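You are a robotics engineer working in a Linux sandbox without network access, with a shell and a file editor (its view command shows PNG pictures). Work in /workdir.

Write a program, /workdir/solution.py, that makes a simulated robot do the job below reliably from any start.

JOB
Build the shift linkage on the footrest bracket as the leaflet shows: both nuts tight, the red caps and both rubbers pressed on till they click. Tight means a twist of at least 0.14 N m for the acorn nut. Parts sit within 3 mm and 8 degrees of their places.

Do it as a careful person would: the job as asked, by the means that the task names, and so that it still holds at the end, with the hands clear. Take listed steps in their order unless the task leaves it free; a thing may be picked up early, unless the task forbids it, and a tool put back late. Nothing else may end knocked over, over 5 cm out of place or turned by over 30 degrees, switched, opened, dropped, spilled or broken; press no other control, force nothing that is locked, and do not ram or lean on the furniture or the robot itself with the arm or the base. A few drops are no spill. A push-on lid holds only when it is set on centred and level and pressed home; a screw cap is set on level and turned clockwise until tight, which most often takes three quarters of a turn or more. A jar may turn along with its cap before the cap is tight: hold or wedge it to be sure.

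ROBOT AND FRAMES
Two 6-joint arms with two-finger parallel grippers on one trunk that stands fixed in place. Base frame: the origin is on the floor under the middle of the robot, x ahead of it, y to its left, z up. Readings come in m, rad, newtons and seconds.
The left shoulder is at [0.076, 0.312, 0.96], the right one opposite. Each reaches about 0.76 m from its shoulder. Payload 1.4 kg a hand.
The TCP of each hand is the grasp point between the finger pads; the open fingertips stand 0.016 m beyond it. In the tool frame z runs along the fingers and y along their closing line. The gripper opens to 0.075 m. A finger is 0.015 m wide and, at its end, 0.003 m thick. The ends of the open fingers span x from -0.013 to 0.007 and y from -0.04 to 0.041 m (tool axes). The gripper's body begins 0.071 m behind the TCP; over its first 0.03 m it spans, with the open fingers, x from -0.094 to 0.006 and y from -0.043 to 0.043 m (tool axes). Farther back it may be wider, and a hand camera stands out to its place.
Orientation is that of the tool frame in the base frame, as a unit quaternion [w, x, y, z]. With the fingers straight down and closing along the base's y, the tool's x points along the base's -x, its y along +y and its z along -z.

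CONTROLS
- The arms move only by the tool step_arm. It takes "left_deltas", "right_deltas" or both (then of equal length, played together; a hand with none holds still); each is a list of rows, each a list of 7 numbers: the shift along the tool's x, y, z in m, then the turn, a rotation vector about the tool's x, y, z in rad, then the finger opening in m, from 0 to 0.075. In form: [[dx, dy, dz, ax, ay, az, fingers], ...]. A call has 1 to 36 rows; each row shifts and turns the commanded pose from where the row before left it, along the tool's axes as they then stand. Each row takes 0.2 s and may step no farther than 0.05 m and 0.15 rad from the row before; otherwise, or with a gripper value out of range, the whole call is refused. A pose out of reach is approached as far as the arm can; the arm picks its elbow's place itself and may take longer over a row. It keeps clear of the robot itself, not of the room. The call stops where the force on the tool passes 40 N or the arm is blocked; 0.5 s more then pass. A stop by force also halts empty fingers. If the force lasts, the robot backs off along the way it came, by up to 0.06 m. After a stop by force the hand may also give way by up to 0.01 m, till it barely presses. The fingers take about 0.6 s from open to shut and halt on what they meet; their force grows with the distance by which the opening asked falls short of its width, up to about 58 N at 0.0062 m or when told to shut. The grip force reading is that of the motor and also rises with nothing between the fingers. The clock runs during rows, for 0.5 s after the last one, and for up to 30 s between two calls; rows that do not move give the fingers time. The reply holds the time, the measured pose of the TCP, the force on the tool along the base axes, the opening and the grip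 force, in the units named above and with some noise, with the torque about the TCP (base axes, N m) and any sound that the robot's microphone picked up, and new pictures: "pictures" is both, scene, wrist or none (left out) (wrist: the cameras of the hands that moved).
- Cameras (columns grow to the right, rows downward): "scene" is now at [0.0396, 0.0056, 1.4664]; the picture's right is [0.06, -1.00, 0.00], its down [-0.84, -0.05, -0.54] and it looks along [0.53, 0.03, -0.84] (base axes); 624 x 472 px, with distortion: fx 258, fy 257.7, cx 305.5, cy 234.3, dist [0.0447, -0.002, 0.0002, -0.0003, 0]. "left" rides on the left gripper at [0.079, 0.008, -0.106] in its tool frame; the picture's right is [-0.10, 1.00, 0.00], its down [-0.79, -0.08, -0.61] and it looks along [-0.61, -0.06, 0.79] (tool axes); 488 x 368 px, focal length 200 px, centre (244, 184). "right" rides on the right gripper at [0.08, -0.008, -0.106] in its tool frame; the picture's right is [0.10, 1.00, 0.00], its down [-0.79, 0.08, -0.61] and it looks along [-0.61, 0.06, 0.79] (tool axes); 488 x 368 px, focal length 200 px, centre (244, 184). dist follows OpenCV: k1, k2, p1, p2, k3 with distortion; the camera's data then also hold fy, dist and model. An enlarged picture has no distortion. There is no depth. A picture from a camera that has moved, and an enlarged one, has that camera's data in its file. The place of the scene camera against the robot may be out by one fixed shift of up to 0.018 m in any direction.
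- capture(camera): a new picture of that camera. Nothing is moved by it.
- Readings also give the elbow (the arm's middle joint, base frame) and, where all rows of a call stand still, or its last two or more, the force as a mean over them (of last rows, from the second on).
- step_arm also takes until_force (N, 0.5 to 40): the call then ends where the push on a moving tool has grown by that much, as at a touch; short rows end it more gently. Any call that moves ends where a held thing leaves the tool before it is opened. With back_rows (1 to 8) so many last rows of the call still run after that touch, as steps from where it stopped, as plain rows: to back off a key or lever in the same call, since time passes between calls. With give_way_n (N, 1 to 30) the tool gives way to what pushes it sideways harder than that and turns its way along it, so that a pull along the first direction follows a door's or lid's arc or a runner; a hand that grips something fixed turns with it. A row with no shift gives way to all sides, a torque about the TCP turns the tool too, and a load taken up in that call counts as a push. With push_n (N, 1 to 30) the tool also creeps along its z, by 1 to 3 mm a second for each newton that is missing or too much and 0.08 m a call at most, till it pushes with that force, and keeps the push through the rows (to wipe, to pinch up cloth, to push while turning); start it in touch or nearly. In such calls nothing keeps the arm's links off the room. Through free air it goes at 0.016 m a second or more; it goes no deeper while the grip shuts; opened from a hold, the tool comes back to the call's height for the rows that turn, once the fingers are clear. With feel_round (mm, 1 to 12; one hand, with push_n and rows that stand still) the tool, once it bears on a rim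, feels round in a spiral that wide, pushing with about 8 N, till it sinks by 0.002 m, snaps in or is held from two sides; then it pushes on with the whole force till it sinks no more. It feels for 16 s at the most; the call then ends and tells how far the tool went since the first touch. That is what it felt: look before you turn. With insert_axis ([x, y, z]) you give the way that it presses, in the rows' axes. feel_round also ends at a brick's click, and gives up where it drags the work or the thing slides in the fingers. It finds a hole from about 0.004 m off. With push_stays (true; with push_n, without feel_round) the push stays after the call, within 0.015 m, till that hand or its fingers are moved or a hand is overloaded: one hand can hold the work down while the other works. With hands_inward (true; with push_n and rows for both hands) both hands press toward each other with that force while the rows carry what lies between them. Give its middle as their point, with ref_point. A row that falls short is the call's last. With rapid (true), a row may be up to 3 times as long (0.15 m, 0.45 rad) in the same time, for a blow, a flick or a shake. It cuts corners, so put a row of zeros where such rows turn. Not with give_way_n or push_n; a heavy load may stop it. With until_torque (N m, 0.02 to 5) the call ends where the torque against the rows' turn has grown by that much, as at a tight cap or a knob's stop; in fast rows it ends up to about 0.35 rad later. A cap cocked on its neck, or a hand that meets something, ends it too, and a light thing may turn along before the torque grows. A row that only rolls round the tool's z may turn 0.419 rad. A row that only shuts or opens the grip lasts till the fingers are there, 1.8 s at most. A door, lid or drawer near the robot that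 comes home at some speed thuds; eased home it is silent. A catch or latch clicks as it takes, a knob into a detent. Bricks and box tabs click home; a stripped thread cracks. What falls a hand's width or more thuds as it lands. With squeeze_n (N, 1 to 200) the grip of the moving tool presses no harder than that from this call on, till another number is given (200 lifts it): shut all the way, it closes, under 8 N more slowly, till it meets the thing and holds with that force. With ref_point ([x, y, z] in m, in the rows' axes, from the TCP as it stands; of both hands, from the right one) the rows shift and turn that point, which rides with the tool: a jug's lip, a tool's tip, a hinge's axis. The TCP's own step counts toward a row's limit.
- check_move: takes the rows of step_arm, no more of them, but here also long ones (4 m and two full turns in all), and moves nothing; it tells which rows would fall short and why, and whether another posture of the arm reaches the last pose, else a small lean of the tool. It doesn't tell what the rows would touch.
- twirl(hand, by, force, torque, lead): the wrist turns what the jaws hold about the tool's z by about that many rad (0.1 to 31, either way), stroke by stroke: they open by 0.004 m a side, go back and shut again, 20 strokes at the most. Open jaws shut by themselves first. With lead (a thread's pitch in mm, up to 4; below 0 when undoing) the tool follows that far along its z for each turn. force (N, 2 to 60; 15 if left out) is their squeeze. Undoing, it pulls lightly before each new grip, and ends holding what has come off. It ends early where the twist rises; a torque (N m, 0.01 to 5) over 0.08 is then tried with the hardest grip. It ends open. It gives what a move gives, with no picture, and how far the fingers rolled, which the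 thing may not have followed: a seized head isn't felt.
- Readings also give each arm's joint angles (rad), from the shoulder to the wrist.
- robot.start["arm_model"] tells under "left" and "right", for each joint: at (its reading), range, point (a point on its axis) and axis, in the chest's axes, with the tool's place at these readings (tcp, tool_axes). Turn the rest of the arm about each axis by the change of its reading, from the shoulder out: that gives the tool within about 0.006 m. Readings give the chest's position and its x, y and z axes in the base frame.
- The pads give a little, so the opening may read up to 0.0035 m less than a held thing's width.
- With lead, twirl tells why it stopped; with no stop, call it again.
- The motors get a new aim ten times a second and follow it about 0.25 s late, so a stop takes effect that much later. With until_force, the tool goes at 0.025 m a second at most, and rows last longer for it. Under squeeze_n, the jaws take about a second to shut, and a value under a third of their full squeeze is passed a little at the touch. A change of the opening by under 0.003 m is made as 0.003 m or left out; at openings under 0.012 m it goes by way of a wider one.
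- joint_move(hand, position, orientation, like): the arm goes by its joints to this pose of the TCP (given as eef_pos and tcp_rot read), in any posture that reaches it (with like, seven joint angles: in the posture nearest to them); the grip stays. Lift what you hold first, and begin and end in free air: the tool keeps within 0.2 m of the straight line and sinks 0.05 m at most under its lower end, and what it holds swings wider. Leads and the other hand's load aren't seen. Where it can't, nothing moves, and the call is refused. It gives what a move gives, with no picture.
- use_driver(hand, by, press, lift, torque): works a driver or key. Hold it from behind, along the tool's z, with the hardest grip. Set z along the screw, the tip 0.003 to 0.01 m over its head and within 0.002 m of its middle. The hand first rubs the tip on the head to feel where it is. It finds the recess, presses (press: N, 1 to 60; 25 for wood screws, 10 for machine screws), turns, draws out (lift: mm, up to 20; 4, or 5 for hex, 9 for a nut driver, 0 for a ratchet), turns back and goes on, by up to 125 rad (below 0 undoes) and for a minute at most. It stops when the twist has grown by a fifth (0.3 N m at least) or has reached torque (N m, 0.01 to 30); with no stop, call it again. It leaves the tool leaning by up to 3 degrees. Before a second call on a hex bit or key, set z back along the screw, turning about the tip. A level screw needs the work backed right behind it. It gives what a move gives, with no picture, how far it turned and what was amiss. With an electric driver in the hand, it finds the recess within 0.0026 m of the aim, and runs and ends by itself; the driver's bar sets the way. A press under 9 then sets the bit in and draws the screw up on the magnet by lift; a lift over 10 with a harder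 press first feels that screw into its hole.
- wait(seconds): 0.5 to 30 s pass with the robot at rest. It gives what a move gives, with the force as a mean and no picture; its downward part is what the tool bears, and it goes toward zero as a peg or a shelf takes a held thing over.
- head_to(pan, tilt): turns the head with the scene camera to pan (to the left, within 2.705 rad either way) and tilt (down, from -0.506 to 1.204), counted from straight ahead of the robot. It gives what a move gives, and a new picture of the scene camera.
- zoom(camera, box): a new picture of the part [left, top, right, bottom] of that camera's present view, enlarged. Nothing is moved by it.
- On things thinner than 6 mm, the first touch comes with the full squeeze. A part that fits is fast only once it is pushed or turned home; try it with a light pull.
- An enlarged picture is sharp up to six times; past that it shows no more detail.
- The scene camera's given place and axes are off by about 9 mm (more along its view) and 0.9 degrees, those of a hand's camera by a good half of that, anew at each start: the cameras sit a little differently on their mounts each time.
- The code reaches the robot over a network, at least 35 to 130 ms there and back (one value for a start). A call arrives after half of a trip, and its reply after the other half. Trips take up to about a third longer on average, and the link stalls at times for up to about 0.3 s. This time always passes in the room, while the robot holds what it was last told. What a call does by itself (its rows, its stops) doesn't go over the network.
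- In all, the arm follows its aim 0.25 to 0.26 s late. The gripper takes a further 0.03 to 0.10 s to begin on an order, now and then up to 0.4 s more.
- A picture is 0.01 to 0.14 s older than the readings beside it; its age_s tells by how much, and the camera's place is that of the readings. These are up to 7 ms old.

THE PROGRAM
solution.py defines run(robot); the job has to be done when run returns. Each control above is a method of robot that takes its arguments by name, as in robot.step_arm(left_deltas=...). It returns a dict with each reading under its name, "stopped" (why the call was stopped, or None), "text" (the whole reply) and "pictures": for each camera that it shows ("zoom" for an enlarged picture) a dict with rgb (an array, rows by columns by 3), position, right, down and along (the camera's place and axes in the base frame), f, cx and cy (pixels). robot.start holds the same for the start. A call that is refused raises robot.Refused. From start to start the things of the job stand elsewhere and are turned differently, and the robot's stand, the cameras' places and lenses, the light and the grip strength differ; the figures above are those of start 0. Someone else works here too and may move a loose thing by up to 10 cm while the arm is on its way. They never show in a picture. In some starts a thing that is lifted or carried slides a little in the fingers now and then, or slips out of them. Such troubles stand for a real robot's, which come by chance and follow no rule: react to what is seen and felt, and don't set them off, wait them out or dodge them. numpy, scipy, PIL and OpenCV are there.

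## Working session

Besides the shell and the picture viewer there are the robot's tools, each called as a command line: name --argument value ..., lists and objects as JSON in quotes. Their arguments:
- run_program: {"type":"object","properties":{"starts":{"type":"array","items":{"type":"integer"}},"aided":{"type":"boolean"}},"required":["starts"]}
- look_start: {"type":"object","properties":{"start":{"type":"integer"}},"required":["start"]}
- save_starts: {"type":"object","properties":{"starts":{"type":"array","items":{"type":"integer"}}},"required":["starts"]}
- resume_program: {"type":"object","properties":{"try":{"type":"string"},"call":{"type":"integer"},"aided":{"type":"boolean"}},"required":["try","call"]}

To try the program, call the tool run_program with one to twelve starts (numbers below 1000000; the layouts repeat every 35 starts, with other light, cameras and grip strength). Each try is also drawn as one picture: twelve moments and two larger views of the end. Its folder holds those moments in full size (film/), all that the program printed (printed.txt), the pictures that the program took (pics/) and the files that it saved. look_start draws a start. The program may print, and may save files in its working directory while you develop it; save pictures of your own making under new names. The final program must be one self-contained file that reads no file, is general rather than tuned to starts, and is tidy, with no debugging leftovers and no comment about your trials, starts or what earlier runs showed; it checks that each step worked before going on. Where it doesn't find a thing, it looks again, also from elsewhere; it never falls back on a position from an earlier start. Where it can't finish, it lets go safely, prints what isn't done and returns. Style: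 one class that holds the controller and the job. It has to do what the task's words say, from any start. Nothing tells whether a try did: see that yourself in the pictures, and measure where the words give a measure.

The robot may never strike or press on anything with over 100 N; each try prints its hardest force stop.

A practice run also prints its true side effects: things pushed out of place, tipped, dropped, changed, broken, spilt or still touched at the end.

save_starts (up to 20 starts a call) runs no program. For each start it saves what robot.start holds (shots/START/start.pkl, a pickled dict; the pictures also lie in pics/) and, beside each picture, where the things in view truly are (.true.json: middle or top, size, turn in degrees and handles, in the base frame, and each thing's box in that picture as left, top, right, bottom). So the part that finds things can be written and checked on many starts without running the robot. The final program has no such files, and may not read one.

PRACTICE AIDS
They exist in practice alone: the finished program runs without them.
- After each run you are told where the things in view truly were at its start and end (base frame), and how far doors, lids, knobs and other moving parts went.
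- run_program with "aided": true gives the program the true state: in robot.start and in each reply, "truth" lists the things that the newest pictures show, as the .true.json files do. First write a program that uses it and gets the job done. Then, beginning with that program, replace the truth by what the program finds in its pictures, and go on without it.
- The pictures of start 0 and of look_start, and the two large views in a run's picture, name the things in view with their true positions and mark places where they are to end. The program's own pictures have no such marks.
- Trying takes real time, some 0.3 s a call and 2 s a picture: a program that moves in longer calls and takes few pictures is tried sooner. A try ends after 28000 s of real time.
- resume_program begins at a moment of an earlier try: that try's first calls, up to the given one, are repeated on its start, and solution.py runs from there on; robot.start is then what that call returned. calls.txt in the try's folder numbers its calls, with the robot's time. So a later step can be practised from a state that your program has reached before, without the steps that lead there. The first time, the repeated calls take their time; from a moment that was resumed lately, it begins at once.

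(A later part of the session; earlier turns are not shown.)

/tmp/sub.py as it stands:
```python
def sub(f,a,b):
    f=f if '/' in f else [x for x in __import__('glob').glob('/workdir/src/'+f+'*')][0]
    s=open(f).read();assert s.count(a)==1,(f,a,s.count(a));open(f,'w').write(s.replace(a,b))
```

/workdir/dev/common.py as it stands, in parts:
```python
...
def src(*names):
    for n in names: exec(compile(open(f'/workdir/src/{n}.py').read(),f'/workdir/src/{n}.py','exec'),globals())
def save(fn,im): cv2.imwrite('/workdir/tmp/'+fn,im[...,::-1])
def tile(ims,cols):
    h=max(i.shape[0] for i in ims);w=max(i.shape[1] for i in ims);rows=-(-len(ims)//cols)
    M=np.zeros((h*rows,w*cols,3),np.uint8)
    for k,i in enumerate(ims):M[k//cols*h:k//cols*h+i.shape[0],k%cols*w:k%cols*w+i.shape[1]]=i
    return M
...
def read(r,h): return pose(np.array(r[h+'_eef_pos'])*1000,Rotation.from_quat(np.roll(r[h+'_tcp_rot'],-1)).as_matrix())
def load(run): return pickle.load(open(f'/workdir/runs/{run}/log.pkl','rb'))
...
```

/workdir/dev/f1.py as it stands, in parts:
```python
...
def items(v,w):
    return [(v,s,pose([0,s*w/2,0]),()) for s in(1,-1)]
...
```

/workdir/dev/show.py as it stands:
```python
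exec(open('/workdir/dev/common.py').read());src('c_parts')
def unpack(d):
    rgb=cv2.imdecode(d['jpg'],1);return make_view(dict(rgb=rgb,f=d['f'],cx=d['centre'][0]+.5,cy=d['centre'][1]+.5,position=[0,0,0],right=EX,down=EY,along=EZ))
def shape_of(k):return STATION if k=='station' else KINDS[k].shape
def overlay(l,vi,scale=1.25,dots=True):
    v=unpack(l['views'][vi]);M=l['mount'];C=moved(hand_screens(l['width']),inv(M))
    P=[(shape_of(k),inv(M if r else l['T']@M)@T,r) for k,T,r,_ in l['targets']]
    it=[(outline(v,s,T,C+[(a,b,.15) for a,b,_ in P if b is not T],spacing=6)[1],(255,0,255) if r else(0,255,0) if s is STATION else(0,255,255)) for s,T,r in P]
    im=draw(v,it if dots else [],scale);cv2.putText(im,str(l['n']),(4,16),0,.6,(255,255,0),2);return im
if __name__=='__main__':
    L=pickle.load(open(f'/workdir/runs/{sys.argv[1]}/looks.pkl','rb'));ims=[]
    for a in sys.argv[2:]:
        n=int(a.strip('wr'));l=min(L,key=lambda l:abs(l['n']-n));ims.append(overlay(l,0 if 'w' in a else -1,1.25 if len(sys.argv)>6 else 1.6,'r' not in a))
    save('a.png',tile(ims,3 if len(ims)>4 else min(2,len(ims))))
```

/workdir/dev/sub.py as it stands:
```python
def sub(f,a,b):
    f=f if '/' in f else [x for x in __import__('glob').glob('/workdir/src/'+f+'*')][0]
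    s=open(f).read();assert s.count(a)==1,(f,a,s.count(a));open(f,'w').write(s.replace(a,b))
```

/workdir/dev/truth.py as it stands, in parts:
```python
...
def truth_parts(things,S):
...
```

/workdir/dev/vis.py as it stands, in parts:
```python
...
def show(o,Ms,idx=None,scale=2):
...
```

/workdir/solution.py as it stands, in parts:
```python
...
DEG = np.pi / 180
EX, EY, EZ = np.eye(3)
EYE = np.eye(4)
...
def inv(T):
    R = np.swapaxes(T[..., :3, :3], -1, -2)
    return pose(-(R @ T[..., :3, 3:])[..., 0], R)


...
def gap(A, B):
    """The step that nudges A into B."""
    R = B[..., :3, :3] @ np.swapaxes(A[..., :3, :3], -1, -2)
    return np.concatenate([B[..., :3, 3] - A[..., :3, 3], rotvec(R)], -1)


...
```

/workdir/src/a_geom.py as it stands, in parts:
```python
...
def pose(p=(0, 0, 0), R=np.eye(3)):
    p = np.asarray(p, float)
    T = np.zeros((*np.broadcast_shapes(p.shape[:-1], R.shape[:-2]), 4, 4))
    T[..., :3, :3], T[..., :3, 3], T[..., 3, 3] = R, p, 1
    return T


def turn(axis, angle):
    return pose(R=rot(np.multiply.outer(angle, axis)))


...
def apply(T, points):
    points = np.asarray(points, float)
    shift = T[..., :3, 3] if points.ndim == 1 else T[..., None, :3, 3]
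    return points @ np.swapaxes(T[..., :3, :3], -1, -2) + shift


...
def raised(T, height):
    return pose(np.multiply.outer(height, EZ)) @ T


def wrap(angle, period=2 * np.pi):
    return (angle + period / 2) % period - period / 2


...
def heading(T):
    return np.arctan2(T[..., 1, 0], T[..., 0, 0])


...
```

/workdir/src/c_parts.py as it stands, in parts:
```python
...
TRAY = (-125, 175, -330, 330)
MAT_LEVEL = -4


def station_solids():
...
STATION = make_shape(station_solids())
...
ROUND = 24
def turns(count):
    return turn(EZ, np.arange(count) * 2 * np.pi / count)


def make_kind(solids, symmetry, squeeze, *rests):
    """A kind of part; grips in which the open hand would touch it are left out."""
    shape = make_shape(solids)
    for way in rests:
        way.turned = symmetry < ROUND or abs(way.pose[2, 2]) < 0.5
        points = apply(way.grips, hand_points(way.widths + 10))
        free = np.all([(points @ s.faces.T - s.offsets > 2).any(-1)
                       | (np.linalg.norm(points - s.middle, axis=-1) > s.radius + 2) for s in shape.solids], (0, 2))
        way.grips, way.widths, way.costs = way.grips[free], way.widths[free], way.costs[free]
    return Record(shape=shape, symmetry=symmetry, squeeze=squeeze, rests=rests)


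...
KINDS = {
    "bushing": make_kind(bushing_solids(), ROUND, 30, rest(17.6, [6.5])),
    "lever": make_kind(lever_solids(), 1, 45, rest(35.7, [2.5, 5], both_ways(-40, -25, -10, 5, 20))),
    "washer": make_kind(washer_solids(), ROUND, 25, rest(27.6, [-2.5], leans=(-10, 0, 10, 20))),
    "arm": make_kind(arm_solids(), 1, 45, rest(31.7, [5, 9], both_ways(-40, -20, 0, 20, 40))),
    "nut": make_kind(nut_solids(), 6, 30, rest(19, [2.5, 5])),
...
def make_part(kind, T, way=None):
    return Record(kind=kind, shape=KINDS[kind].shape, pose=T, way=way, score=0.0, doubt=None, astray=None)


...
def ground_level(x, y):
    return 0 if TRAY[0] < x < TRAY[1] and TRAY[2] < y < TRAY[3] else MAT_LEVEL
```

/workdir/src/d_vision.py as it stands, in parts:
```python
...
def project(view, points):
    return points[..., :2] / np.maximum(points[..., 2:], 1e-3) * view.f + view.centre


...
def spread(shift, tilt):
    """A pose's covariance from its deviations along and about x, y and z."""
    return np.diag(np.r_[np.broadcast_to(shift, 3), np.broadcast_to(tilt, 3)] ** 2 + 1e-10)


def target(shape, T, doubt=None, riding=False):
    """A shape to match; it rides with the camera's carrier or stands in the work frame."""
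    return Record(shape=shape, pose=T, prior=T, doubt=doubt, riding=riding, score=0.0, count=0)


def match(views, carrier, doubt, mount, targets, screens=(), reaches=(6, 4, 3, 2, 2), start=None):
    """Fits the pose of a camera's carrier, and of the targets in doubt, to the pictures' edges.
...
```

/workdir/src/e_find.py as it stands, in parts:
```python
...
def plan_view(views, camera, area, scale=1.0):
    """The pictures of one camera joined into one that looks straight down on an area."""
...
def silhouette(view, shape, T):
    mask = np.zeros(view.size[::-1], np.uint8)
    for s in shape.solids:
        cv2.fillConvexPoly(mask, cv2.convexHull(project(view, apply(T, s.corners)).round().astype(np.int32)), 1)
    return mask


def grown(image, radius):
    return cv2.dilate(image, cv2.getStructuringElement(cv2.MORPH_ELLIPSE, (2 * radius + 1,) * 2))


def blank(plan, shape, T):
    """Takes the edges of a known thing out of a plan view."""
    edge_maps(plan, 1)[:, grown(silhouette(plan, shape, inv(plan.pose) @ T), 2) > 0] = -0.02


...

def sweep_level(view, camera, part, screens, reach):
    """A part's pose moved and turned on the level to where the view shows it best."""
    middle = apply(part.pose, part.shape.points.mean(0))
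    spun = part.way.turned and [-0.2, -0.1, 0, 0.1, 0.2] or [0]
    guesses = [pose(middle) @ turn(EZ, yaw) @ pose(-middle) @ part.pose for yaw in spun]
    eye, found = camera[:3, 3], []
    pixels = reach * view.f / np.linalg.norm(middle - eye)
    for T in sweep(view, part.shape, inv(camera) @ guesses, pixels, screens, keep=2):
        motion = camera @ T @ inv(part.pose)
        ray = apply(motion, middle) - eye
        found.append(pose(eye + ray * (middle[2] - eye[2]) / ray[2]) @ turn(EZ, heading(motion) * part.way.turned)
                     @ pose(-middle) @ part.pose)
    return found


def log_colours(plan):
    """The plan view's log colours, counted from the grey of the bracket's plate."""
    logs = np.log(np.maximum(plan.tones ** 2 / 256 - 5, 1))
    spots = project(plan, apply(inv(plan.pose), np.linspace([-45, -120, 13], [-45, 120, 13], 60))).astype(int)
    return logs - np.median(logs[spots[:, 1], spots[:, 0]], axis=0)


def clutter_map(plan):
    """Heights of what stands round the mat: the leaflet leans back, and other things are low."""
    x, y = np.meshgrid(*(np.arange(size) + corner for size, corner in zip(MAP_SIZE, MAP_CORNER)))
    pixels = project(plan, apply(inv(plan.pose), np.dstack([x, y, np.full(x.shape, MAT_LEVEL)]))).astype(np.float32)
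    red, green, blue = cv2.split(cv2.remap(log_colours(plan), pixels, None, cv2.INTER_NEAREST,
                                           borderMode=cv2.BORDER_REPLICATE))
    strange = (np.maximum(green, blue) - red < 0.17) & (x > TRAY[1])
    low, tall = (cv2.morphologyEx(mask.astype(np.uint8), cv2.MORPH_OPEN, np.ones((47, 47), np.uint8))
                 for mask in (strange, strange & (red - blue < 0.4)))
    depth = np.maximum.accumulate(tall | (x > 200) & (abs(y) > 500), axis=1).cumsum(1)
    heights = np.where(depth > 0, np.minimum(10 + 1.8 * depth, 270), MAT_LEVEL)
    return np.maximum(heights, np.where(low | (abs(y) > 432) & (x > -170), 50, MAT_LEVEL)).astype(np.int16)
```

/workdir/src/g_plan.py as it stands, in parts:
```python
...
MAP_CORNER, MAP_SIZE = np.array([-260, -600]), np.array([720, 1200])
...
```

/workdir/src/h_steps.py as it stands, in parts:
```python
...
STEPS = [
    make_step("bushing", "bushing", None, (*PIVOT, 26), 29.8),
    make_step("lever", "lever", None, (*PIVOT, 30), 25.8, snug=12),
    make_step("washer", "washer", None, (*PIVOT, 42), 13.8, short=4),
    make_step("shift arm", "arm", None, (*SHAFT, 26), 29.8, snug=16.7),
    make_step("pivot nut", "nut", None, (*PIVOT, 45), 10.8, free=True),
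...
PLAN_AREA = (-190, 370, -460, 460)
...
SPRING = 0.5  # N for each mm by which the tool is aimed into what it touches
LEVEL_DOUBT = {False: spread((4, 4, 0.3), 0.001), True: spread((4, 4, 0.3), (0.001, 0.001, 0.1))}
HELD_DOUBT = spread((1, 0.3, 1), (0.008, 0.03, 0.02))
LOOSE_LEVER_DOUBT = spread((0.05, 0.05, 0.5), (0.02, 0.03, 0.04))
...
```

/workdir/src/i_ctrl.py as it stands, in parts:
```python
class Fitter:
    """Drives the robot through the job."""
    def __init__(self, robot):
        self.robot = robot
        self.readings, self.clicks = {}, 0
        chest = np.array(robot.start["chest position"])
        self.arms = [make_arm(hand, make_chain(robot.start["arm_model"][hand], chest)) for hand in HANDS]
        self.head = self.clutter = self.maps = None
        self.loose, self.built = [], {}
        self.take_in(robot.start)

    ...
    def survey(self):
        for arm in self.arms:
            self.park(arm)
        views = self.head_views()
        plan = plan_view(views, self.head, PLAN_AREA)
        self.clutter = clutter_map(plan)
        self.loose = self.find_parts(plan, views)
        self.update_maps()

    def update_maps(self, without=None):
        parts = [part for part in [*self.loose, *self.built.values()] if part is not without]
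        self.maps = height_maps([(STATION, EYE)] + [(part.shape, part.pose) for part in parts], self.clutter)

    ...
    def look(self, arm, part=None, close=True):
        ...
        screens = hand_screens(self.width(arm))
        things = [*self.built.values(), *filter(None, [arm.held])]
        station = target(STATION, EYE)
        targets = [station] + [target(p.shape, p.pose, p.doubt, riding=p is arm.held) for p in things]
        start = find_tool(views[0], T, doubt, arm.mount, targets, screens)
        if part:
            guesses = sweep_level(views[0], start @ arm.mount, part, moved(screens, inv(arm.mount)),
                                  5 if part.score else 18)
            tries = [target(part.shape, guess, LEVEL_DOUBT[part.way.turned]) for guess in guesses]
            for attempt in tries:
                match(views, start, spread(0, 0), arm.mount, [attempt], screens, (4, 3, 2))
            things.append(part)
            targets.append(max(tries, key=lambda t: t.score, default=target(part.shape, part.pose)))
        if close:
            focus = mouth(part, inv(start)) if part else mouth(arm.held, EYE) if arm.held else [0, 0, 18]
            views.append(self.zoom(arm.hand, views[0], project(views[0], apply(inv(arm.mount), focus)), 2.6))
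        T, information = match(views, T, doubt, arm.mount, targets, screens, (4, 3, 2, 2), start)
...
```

```bash
cd /workdir; export OMP_NUM_THREADS=1; python3 - <<'E'
exec(open('dev/sub.py').read())
s=open('src/e_find.py').read()
a=s.index('def blank(');b=s.index('def sweep_level(')
s=s[:a]+s[b:]
a=s.index('def clutter_map(')
s=s[:a]+'''def ramp(values, zero, one):
    return np.clip((values - zero) / (one - zero), 0, 1).astype(np.float32)


def tint_maps(plan):
    """How much each spot looks like a cap, the bushing, a nut, or anything but the blue tray and green mat."""
    red, green, blue = cv2.split(log_colours(plan))
    glitter = cv2.GaussianBlur(abs(green - cv2.GaussianBlur(green, (0, 0), 2.5)), (0, 0), 1.5)
    return {"cap": ramp(red - green, 0.4, 0.7), "bushing": ramp(green - blue, 0.25, 0.55),
            "nut": ramp(glitter, 0.03, 0.15), "any": ramp(np.maximum(green, blue) - red, 0.2, 0.06)}


def bulky(mask):
    """Those regions of a mask that are wider than any part."""
    return cv2.morphologyEx(mask.astype(np.uint8), cv2.MORPH_OPEN, cv2.getStructuringElement(cv2.MORPH_ELLIPSE, (57, 57)))


def clutter_map(plan, tints):
    """Heights of what stands round the tray: the leaflet leans back, and other things are low."""
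    x, y = np.meshgrid(*(np.arange(size) + corner for size, corner in zip(MAP_SIZE, MAP_CORNER)))
    pixels = project(plan, apply(inv(plan.pose), np.dstack([x, y, np.full(x.shape, MAT_LEVEL)]))).astype(np.float32)
    strange, yellow = (cv2.remap(cv2.blur(tints[name], (5, 5)), pixels, None, cv2.INTER_NEAREST,
                                 borderMode=cv2.BORDER_REPLICATE) > 0.4 for name in ("any", "bushing"))
    strange &= x > TRAY[1]
    depth = np.maximum.accumulate(bulky(strange & ~yellow) | (x > 200) & (abs(y) > 500), axis=1).cumsum(1)
    heights = np.where(depth > 0, np.minimum(10 + 1.8 * depth, 270), MAT_LEVEL)
    return np.maximum(heights, np.where(bulky(strange) | (abs(y) > 432) & (x > -170), 50, MAT_LEVEL)).astype(np.int16)


def stencil(plan, shape, T):
    """Weights that take the mean inside a shape less the mean round it, and their corner in the plan view."""
    mask = silhouette(plan, shape, inv(plan.pose) @ T)
    x, y, width, height = cv2.boundingRect(mask)
    mask = np.pad(mask[y:y + height, x:x + width], 6)
    ring = grown(mask, 6) - grown(mask, 1)
    return (mask / max(mask.sum(), 1) - ring / max(ring.sum(), 1)).astype(np.float32), np.array([x, y]) - 6


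def best_fit(plan, tint, shape, T, reach):
    """The greatest contrast of a shape in a tint map when it is shifted by up to reach, and its pose there."""
    weights, corner = stencil(plan, shape, T)
    size = np.array(weights.shape[::-1]) + 2 * reach
    patch = cv2.warpAffine(tint, np.c_[np.eye(2), reach - corner], tuple(map(int, size)), flags=cv2.INTER_NEAREST)
    _, contrast, _, best = cv2.minMaxLoc(cv2.matchTemplate(patch, weights, cv2.TM_CCORR))
    scale = (plan.pose[2, 3] - apply(T, shape.points.mean(0))[2]) / plan.f
    return contrast, pose([*(np.array(best) - reach) * [scale, -scale], 0]) @ T


def candidates(plan, tint, kind):
    """Parts at the likeliest few places on the tray and the mat."""
    found = []
    for way in KINDS[kind].rests:
        shape = KINDS[kind].shape
        radius = np.linalg.norm(apply(way.pose, shape.points)[:, :2], axis=1).max()
        yaws = turns(int(radius / 2) * 2 if way.turned else 1)
        for x, y, yaw in product((-65, 155), (-330, -110, 110, 330), yaws):
            found.append((*best_fit(plan, tint, shape, pose([x, y, -1]) @ yaw @ way.pose, 112), way))
    parts = []
    for _, T, way in sorted(found, key=lambda item: -item[0])[:40]:
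        T = raised(T, ground_level(*apply(T, shape.points.mean(0))[:2]) + 1)
        if len(parts) < 6 and all((abs(gap(T, part.pose)) > np.repeat((10, 0.4), 3)).any() for part in parts):
            parts.append(make_part(kind, best_fit(plan, tint, shape, T, 8)[1], way))
    return parts


def end_for_end(part):
    """The pose of a part that is turned round about the upright through its middle."""
    middle = apply(part.pose, (part.shape.points.min(0) + part.shape.points.max(0)) / 2)
    return pose(middle) @ turn(EZ, np.pi) @ pose(-middle) @ part.pose


def level_doubt(part):
    return spread((4, 4, 0.3), (0.001, 0.001, 0.1 if part.way.turned else 0.001))


def rate(part, plan, tint, views, camera):
    """Fits a loose part to the head camera's close views; its merit counts both edges and tint."""
    found = target(part.shape, part.pose, level_doubt(part))
    match(views, camera, spread(0, 0), EYE, [found], reaches=(6, 4, 3, 2))
    part.pose = found.pose
    part.merit = found.score + best_fit(plan, tint, part.shape, part.pose, 1)[0]
'''
open('src/e_find.py','w').write(s)
sub('i_','''        self.clutter = clutter_map(plan)
        self.loose = self.find_parts(plan, views)
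        self.update_maps()
''','''        tints = tint_maps(plan)
        self.clutter = clutter_map(plan, tints)
        self.loose = self.find_parts(plan, tints, views[1:])
        self.update_maps()

    def find_parts(self, plan, tints, views):
        """The parts that are still loose. One that is no longer where it was last seen is searched for."""
        def cover(shape, T):
            return grown(silhouette(plan, shape, inv(plan.pose) @ T), 3)

        def tint(kind):
            return tints.get(kind, tints["any"]) * (taken == 0)

        taken = grown(bulky(tints["any"] > 0.5), 3)
        for part in self.built.values():
            taken |= cover(part.shape, part.pose)
        wanted, found = [step.kind for step in STEPS if step.name not in self.built], []
        for part in self.loose:
            before = part.merit
            rate(part, plan, tints.get(part.kind, tints["any"]), views, self.head)
            if part.kind in wanted and part.merit > max(before - 0.25, 0.5):
                wanted.remove(part.kind)
                found.append(part)
                taken |= cover(part.shape, part.pose)
        taken |= cover(STATION, EYE)
        for kind in sorted(wanted, key=SEARCH_ORDER.index):
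            parts = candidates(plan, tint(kind), kind)
            if parts and parts[0].way.lying:
                parts.append(make_part(kind, end_for_end(parts[0]), parts[0].way))
            for part in parts:
                rate(part, plan, tint(kind), views, self.head)
            best = max(parts, key=lambda part: part.merit - 0.3 * sum(
                np.linalg.norm(part.pose[:3, 3] - spot) < 10 for spot in self.empty_spots))
            if best.merit > 0.6:
                found.append(best)
                taken |= cover(best.shape, best.pose)
        return found
''')
sub('i_','self.loose, self.built = [], {}\n','''self.loose = [make_part(kind, pose(spot), KINDS[kind].rests[0]) for kind, spot in PERCHES.items()]
        self.built, self.empty_spots = {}, []
''')
sub('i_','LEVEL_DOUBT[part.way.turned]','level_doubt(part)')
sub('h_','''LEVEL_DOUBT = {False: spread((4, 4, 0.3), 0.001), True: spread((4, 4, 0.3), (0.001, 0.001, 0.1))}
''','''SEARCH_ORDER = ["cap", "bushing", "lever", "peg rubber", "arm", "rod", "toe rubber", "washer", "nut"]
''')
sub('c_','score=0.0, doubt=None','score=0.0, merit=0.0, doubt=None')
sub('c_','''        way.turned = symmetry < ROUND or abs(way.pose[2, 2]) < 0.5
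''','''        way.lying = abs(way.pose[2, 2]) < 0.5
        way.turned = symmetry < ROUND or way.lying
''')
sub('c_','MAT_LEVEL = -4\n','MAT_LEVEL = -4\nPERCHES = {"rod": (120, -10, 16), "washer": (-75, 255, 14)}\n')
E
cat > dev/fp.py <<'E'
# fp.py k : find_parts on the stored head views
exec(open('/workdir/dev/show.py').read().split("if __name__")[0]);src('e_find','f_arm','g_plan','h_steps','i_ctrl')
exec(open('/workdir/dev/truth.py').read().split('def from_truth')[0]);ims=[];rows=[]
for H in pickle.load(open('/workdir/tmp/H.pkl','rb'))[int(sys.argv[1])::2]:
    t0=time.time();V=[unpack(v) for v in H['views']];plan=plan_view(V,H['head'],PLAN_AREA);tints=tint_maps(plan)
    F=Fitter.__new__(Fitter);F.head=H['head'];F.empty_spots=[];F.built={n:make_part(k,T) for n,(k,T) in H['built'].items()}
    F.loose=[make_part(kind,pose(spot),KINDS[kind].rests[0]) for kind,spot in PERCHES.items()]
    P=F.find_parts(plan,tints,V[1:]);T=truth_parts(H['things'],H['S']);o=[]
    for p in P:
        m=p.shape.points.mean(0);t=min([t for t in T if t.kind==p.kind],key=lambda t:np.linalg.norm(apply(t.pose,m)-apply(p.pose,m)))
        e=np.linalg.norm(apply(t.pose,m)-apply(p.pose,m));a=np.arccos(np.clip(t.pose[:3,2]@p.pose[:3,2],-1,1)) if KINDS[p.kind].symmetry==ROUND else wrap(heading(t.pose)-heading(p.pose),2*np.pi/KINDS[p.kind].symmetry)
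        o.append(f'{p.kind[:3]} {p.merit:.2f}'+(f'({e:.0f}mm {a/DEG:.0f})' if e>2.5 or abs(a)>6*DEG else ''))
    print(H['name'][-7:],len(P)+len(F.built),f'{time.time()-t0:.0f}s',' '.join(o),flush=True)
    C=clutter_map(plan,tints);im=np.clip(np.exp(log_colours(plan)/2)*128,0,255).astype(np.uint8)
    c=C[::-1][140:140+920,70:70+560];im[c>50]//=2;im[(c>0)&(c<=50),2]=255;ims.append(cv2.resize(np.ascontiguousarray(np.rot90(im)),None,fx=.4,fy=.4,interpolation=cv2.INTER_AREA))
save('ab'[int(sys.argv[1])]+'.png',tile(ims,4))
E
python3 dev/fp.py 0 & python3 dev/fp.py 1; wait
```

```text
_start1 11 4s rod 0.84 was 1.08 cap 1.81 cap 1.79(3mm 0) bus 1.73 lev 1.58 peg 1.07(6mm 175) arm 1.30 toe 1.68(3mm 1) nut 1.53 nut 1.43(5mm 0)
_start2 11 4s rod 1.07 was 1.17 cap 1.65 cap 1.44 bus 1.86 lev 1.56 peg 1.18(10mm 179) arm 1.54 toe 1.57 nut 1.47 nut 1.47
_start3 11 4s rod 0.79 was 0.50 cap 1.75 cap 1.41(4mm 0) bus 1.64(5mm 0) lev 1.44(3mm -0) peg 1.64(3mm 0) arm 1.35 toe 1.51 nut 1.39(3mm -3) nut 1.48
start11 11 4s rod 0.97 was 1.15 cap 1.77 cap 1.75 bus 1.81 lev 0.95(8mm 1) peg 1.59 arm 1.42 toe 1.52(0mm 180) nut 1.56 nut 1.54
start13 11 4s rod 0.87 was 0.94 cap 1.87 cap 1.40 bus 1.64 lev 1.48 peg 1.46 arm 1.45 toe 0.98(6mm 1) nut 1.41 nut 1.49
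start14 11 4s rod 0.93 cap 1.78 cap 1.41(4mm 0) bus 1.63(3mm 0) lev 1.43(4mm -0) peg 1.34(4mm 0) arm 1.48 toe 1.62 was 0.85(329mm 0) nut 1.59(3mm -2) nut 1.59(3mm 0)
start17 11 4s rod 0.97 was 1.09 cap 1.86 cap 1.82 bus 1.74 lev 1.59 peg 1.58 arm 1.46 toe 1.09(7mm 175) nut 1.57 nut 1.60
start15 10 5s was 1.07 cap 1.83(10mm 0) cap 1.36(7mm 0) bus 1.80 lev 1.44(4mm -0) peg 1.38(7mm 180) arm 1.47(4mm 1) toe 1.42(6mm 0) nut 1.61 nut 0.87(286mm 8)
_start6 11 4s rod 0.99 was 1.07 cap 1.79 cap 1.72(4mm 0) bus 1.71 lev 1.55 peg 1.62 arm 1.53 toe 1.42 nut 1.59 nut 1.56(3mm -1)
_start5 11 4s rod 0.95 was 1.15 cap 1.84 cap 1.82 bus 1.59 lev 1.53 peg 1.39(2mm 180) arm 1.44 toe 1.22 nut 1.54 nut 1.53
_start1 11 2s rod 0.87 cap 1.84 cap 1.81 peg 0.97(2mm 172) toe 1.70
_start8 11 4s rod 0.91 was 1.11 cap 1.83(3mm 0) cap 1.76(4mm 0) bus 1.81 lev 1.45 peg 1.51(5mm 0) arm 1.47 toe 1.53(3mm 0) nut 1.65 nut 1.57(4mm -2)
_start1 11 1s toe 1.68
```

```bash
cd /workdir; ls; ls src dev; wc -l src/*; du -sh runs shots tmp 2>/dev/null
```

```text
dev
mont.py
pics
runs
shots
solution.py
src
start0
tmp
dev:
base.py
build.py
bundle.py
cmp.py
cmp2.py
common.py
crop.py
e1.py
e2.py
e3.py
e4.py
e5.py
e6.py
f1.py
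fp.py
hd.py
hooks.py
k1.py
k2.py
k3.py
k4.py
k5.py
k6.py
k7.py
k8.py
k9.py
lg.py
m1.py
m2.py
m3.py
m4.py
m5.py
m6.py
n1.py
n2.py
n3.py
n4.py
n5.py
p1.py
p2.py
p3.py
probe.py
r1.py
r2.py
refit.py
s1.py
s2.py
show.py
steady.py
sub.py
truth.py
vis.py
x0.py
x1.py
x2.py
x3.py
x4.py
x5.py
x6.py

src:
a_geom.py
b_shape.py
c_parts.py
d_vision.py
e_find.py
f_arm.py
g_plan.py
h_steps.py
i_ctrl.py
  152 src/a_geom.py
  106 src/b_shape.py
  214 src/c_parts.py
  152 src/d_vision.py
  205 src/e_find.py
   76 src/f_arm.py
  179 src/g_plan.py
   43 src/h_steps.py
  494 src/i_ctrl.py
 1621 total
1.2G	runs
57M	shots
20M	tmp
```

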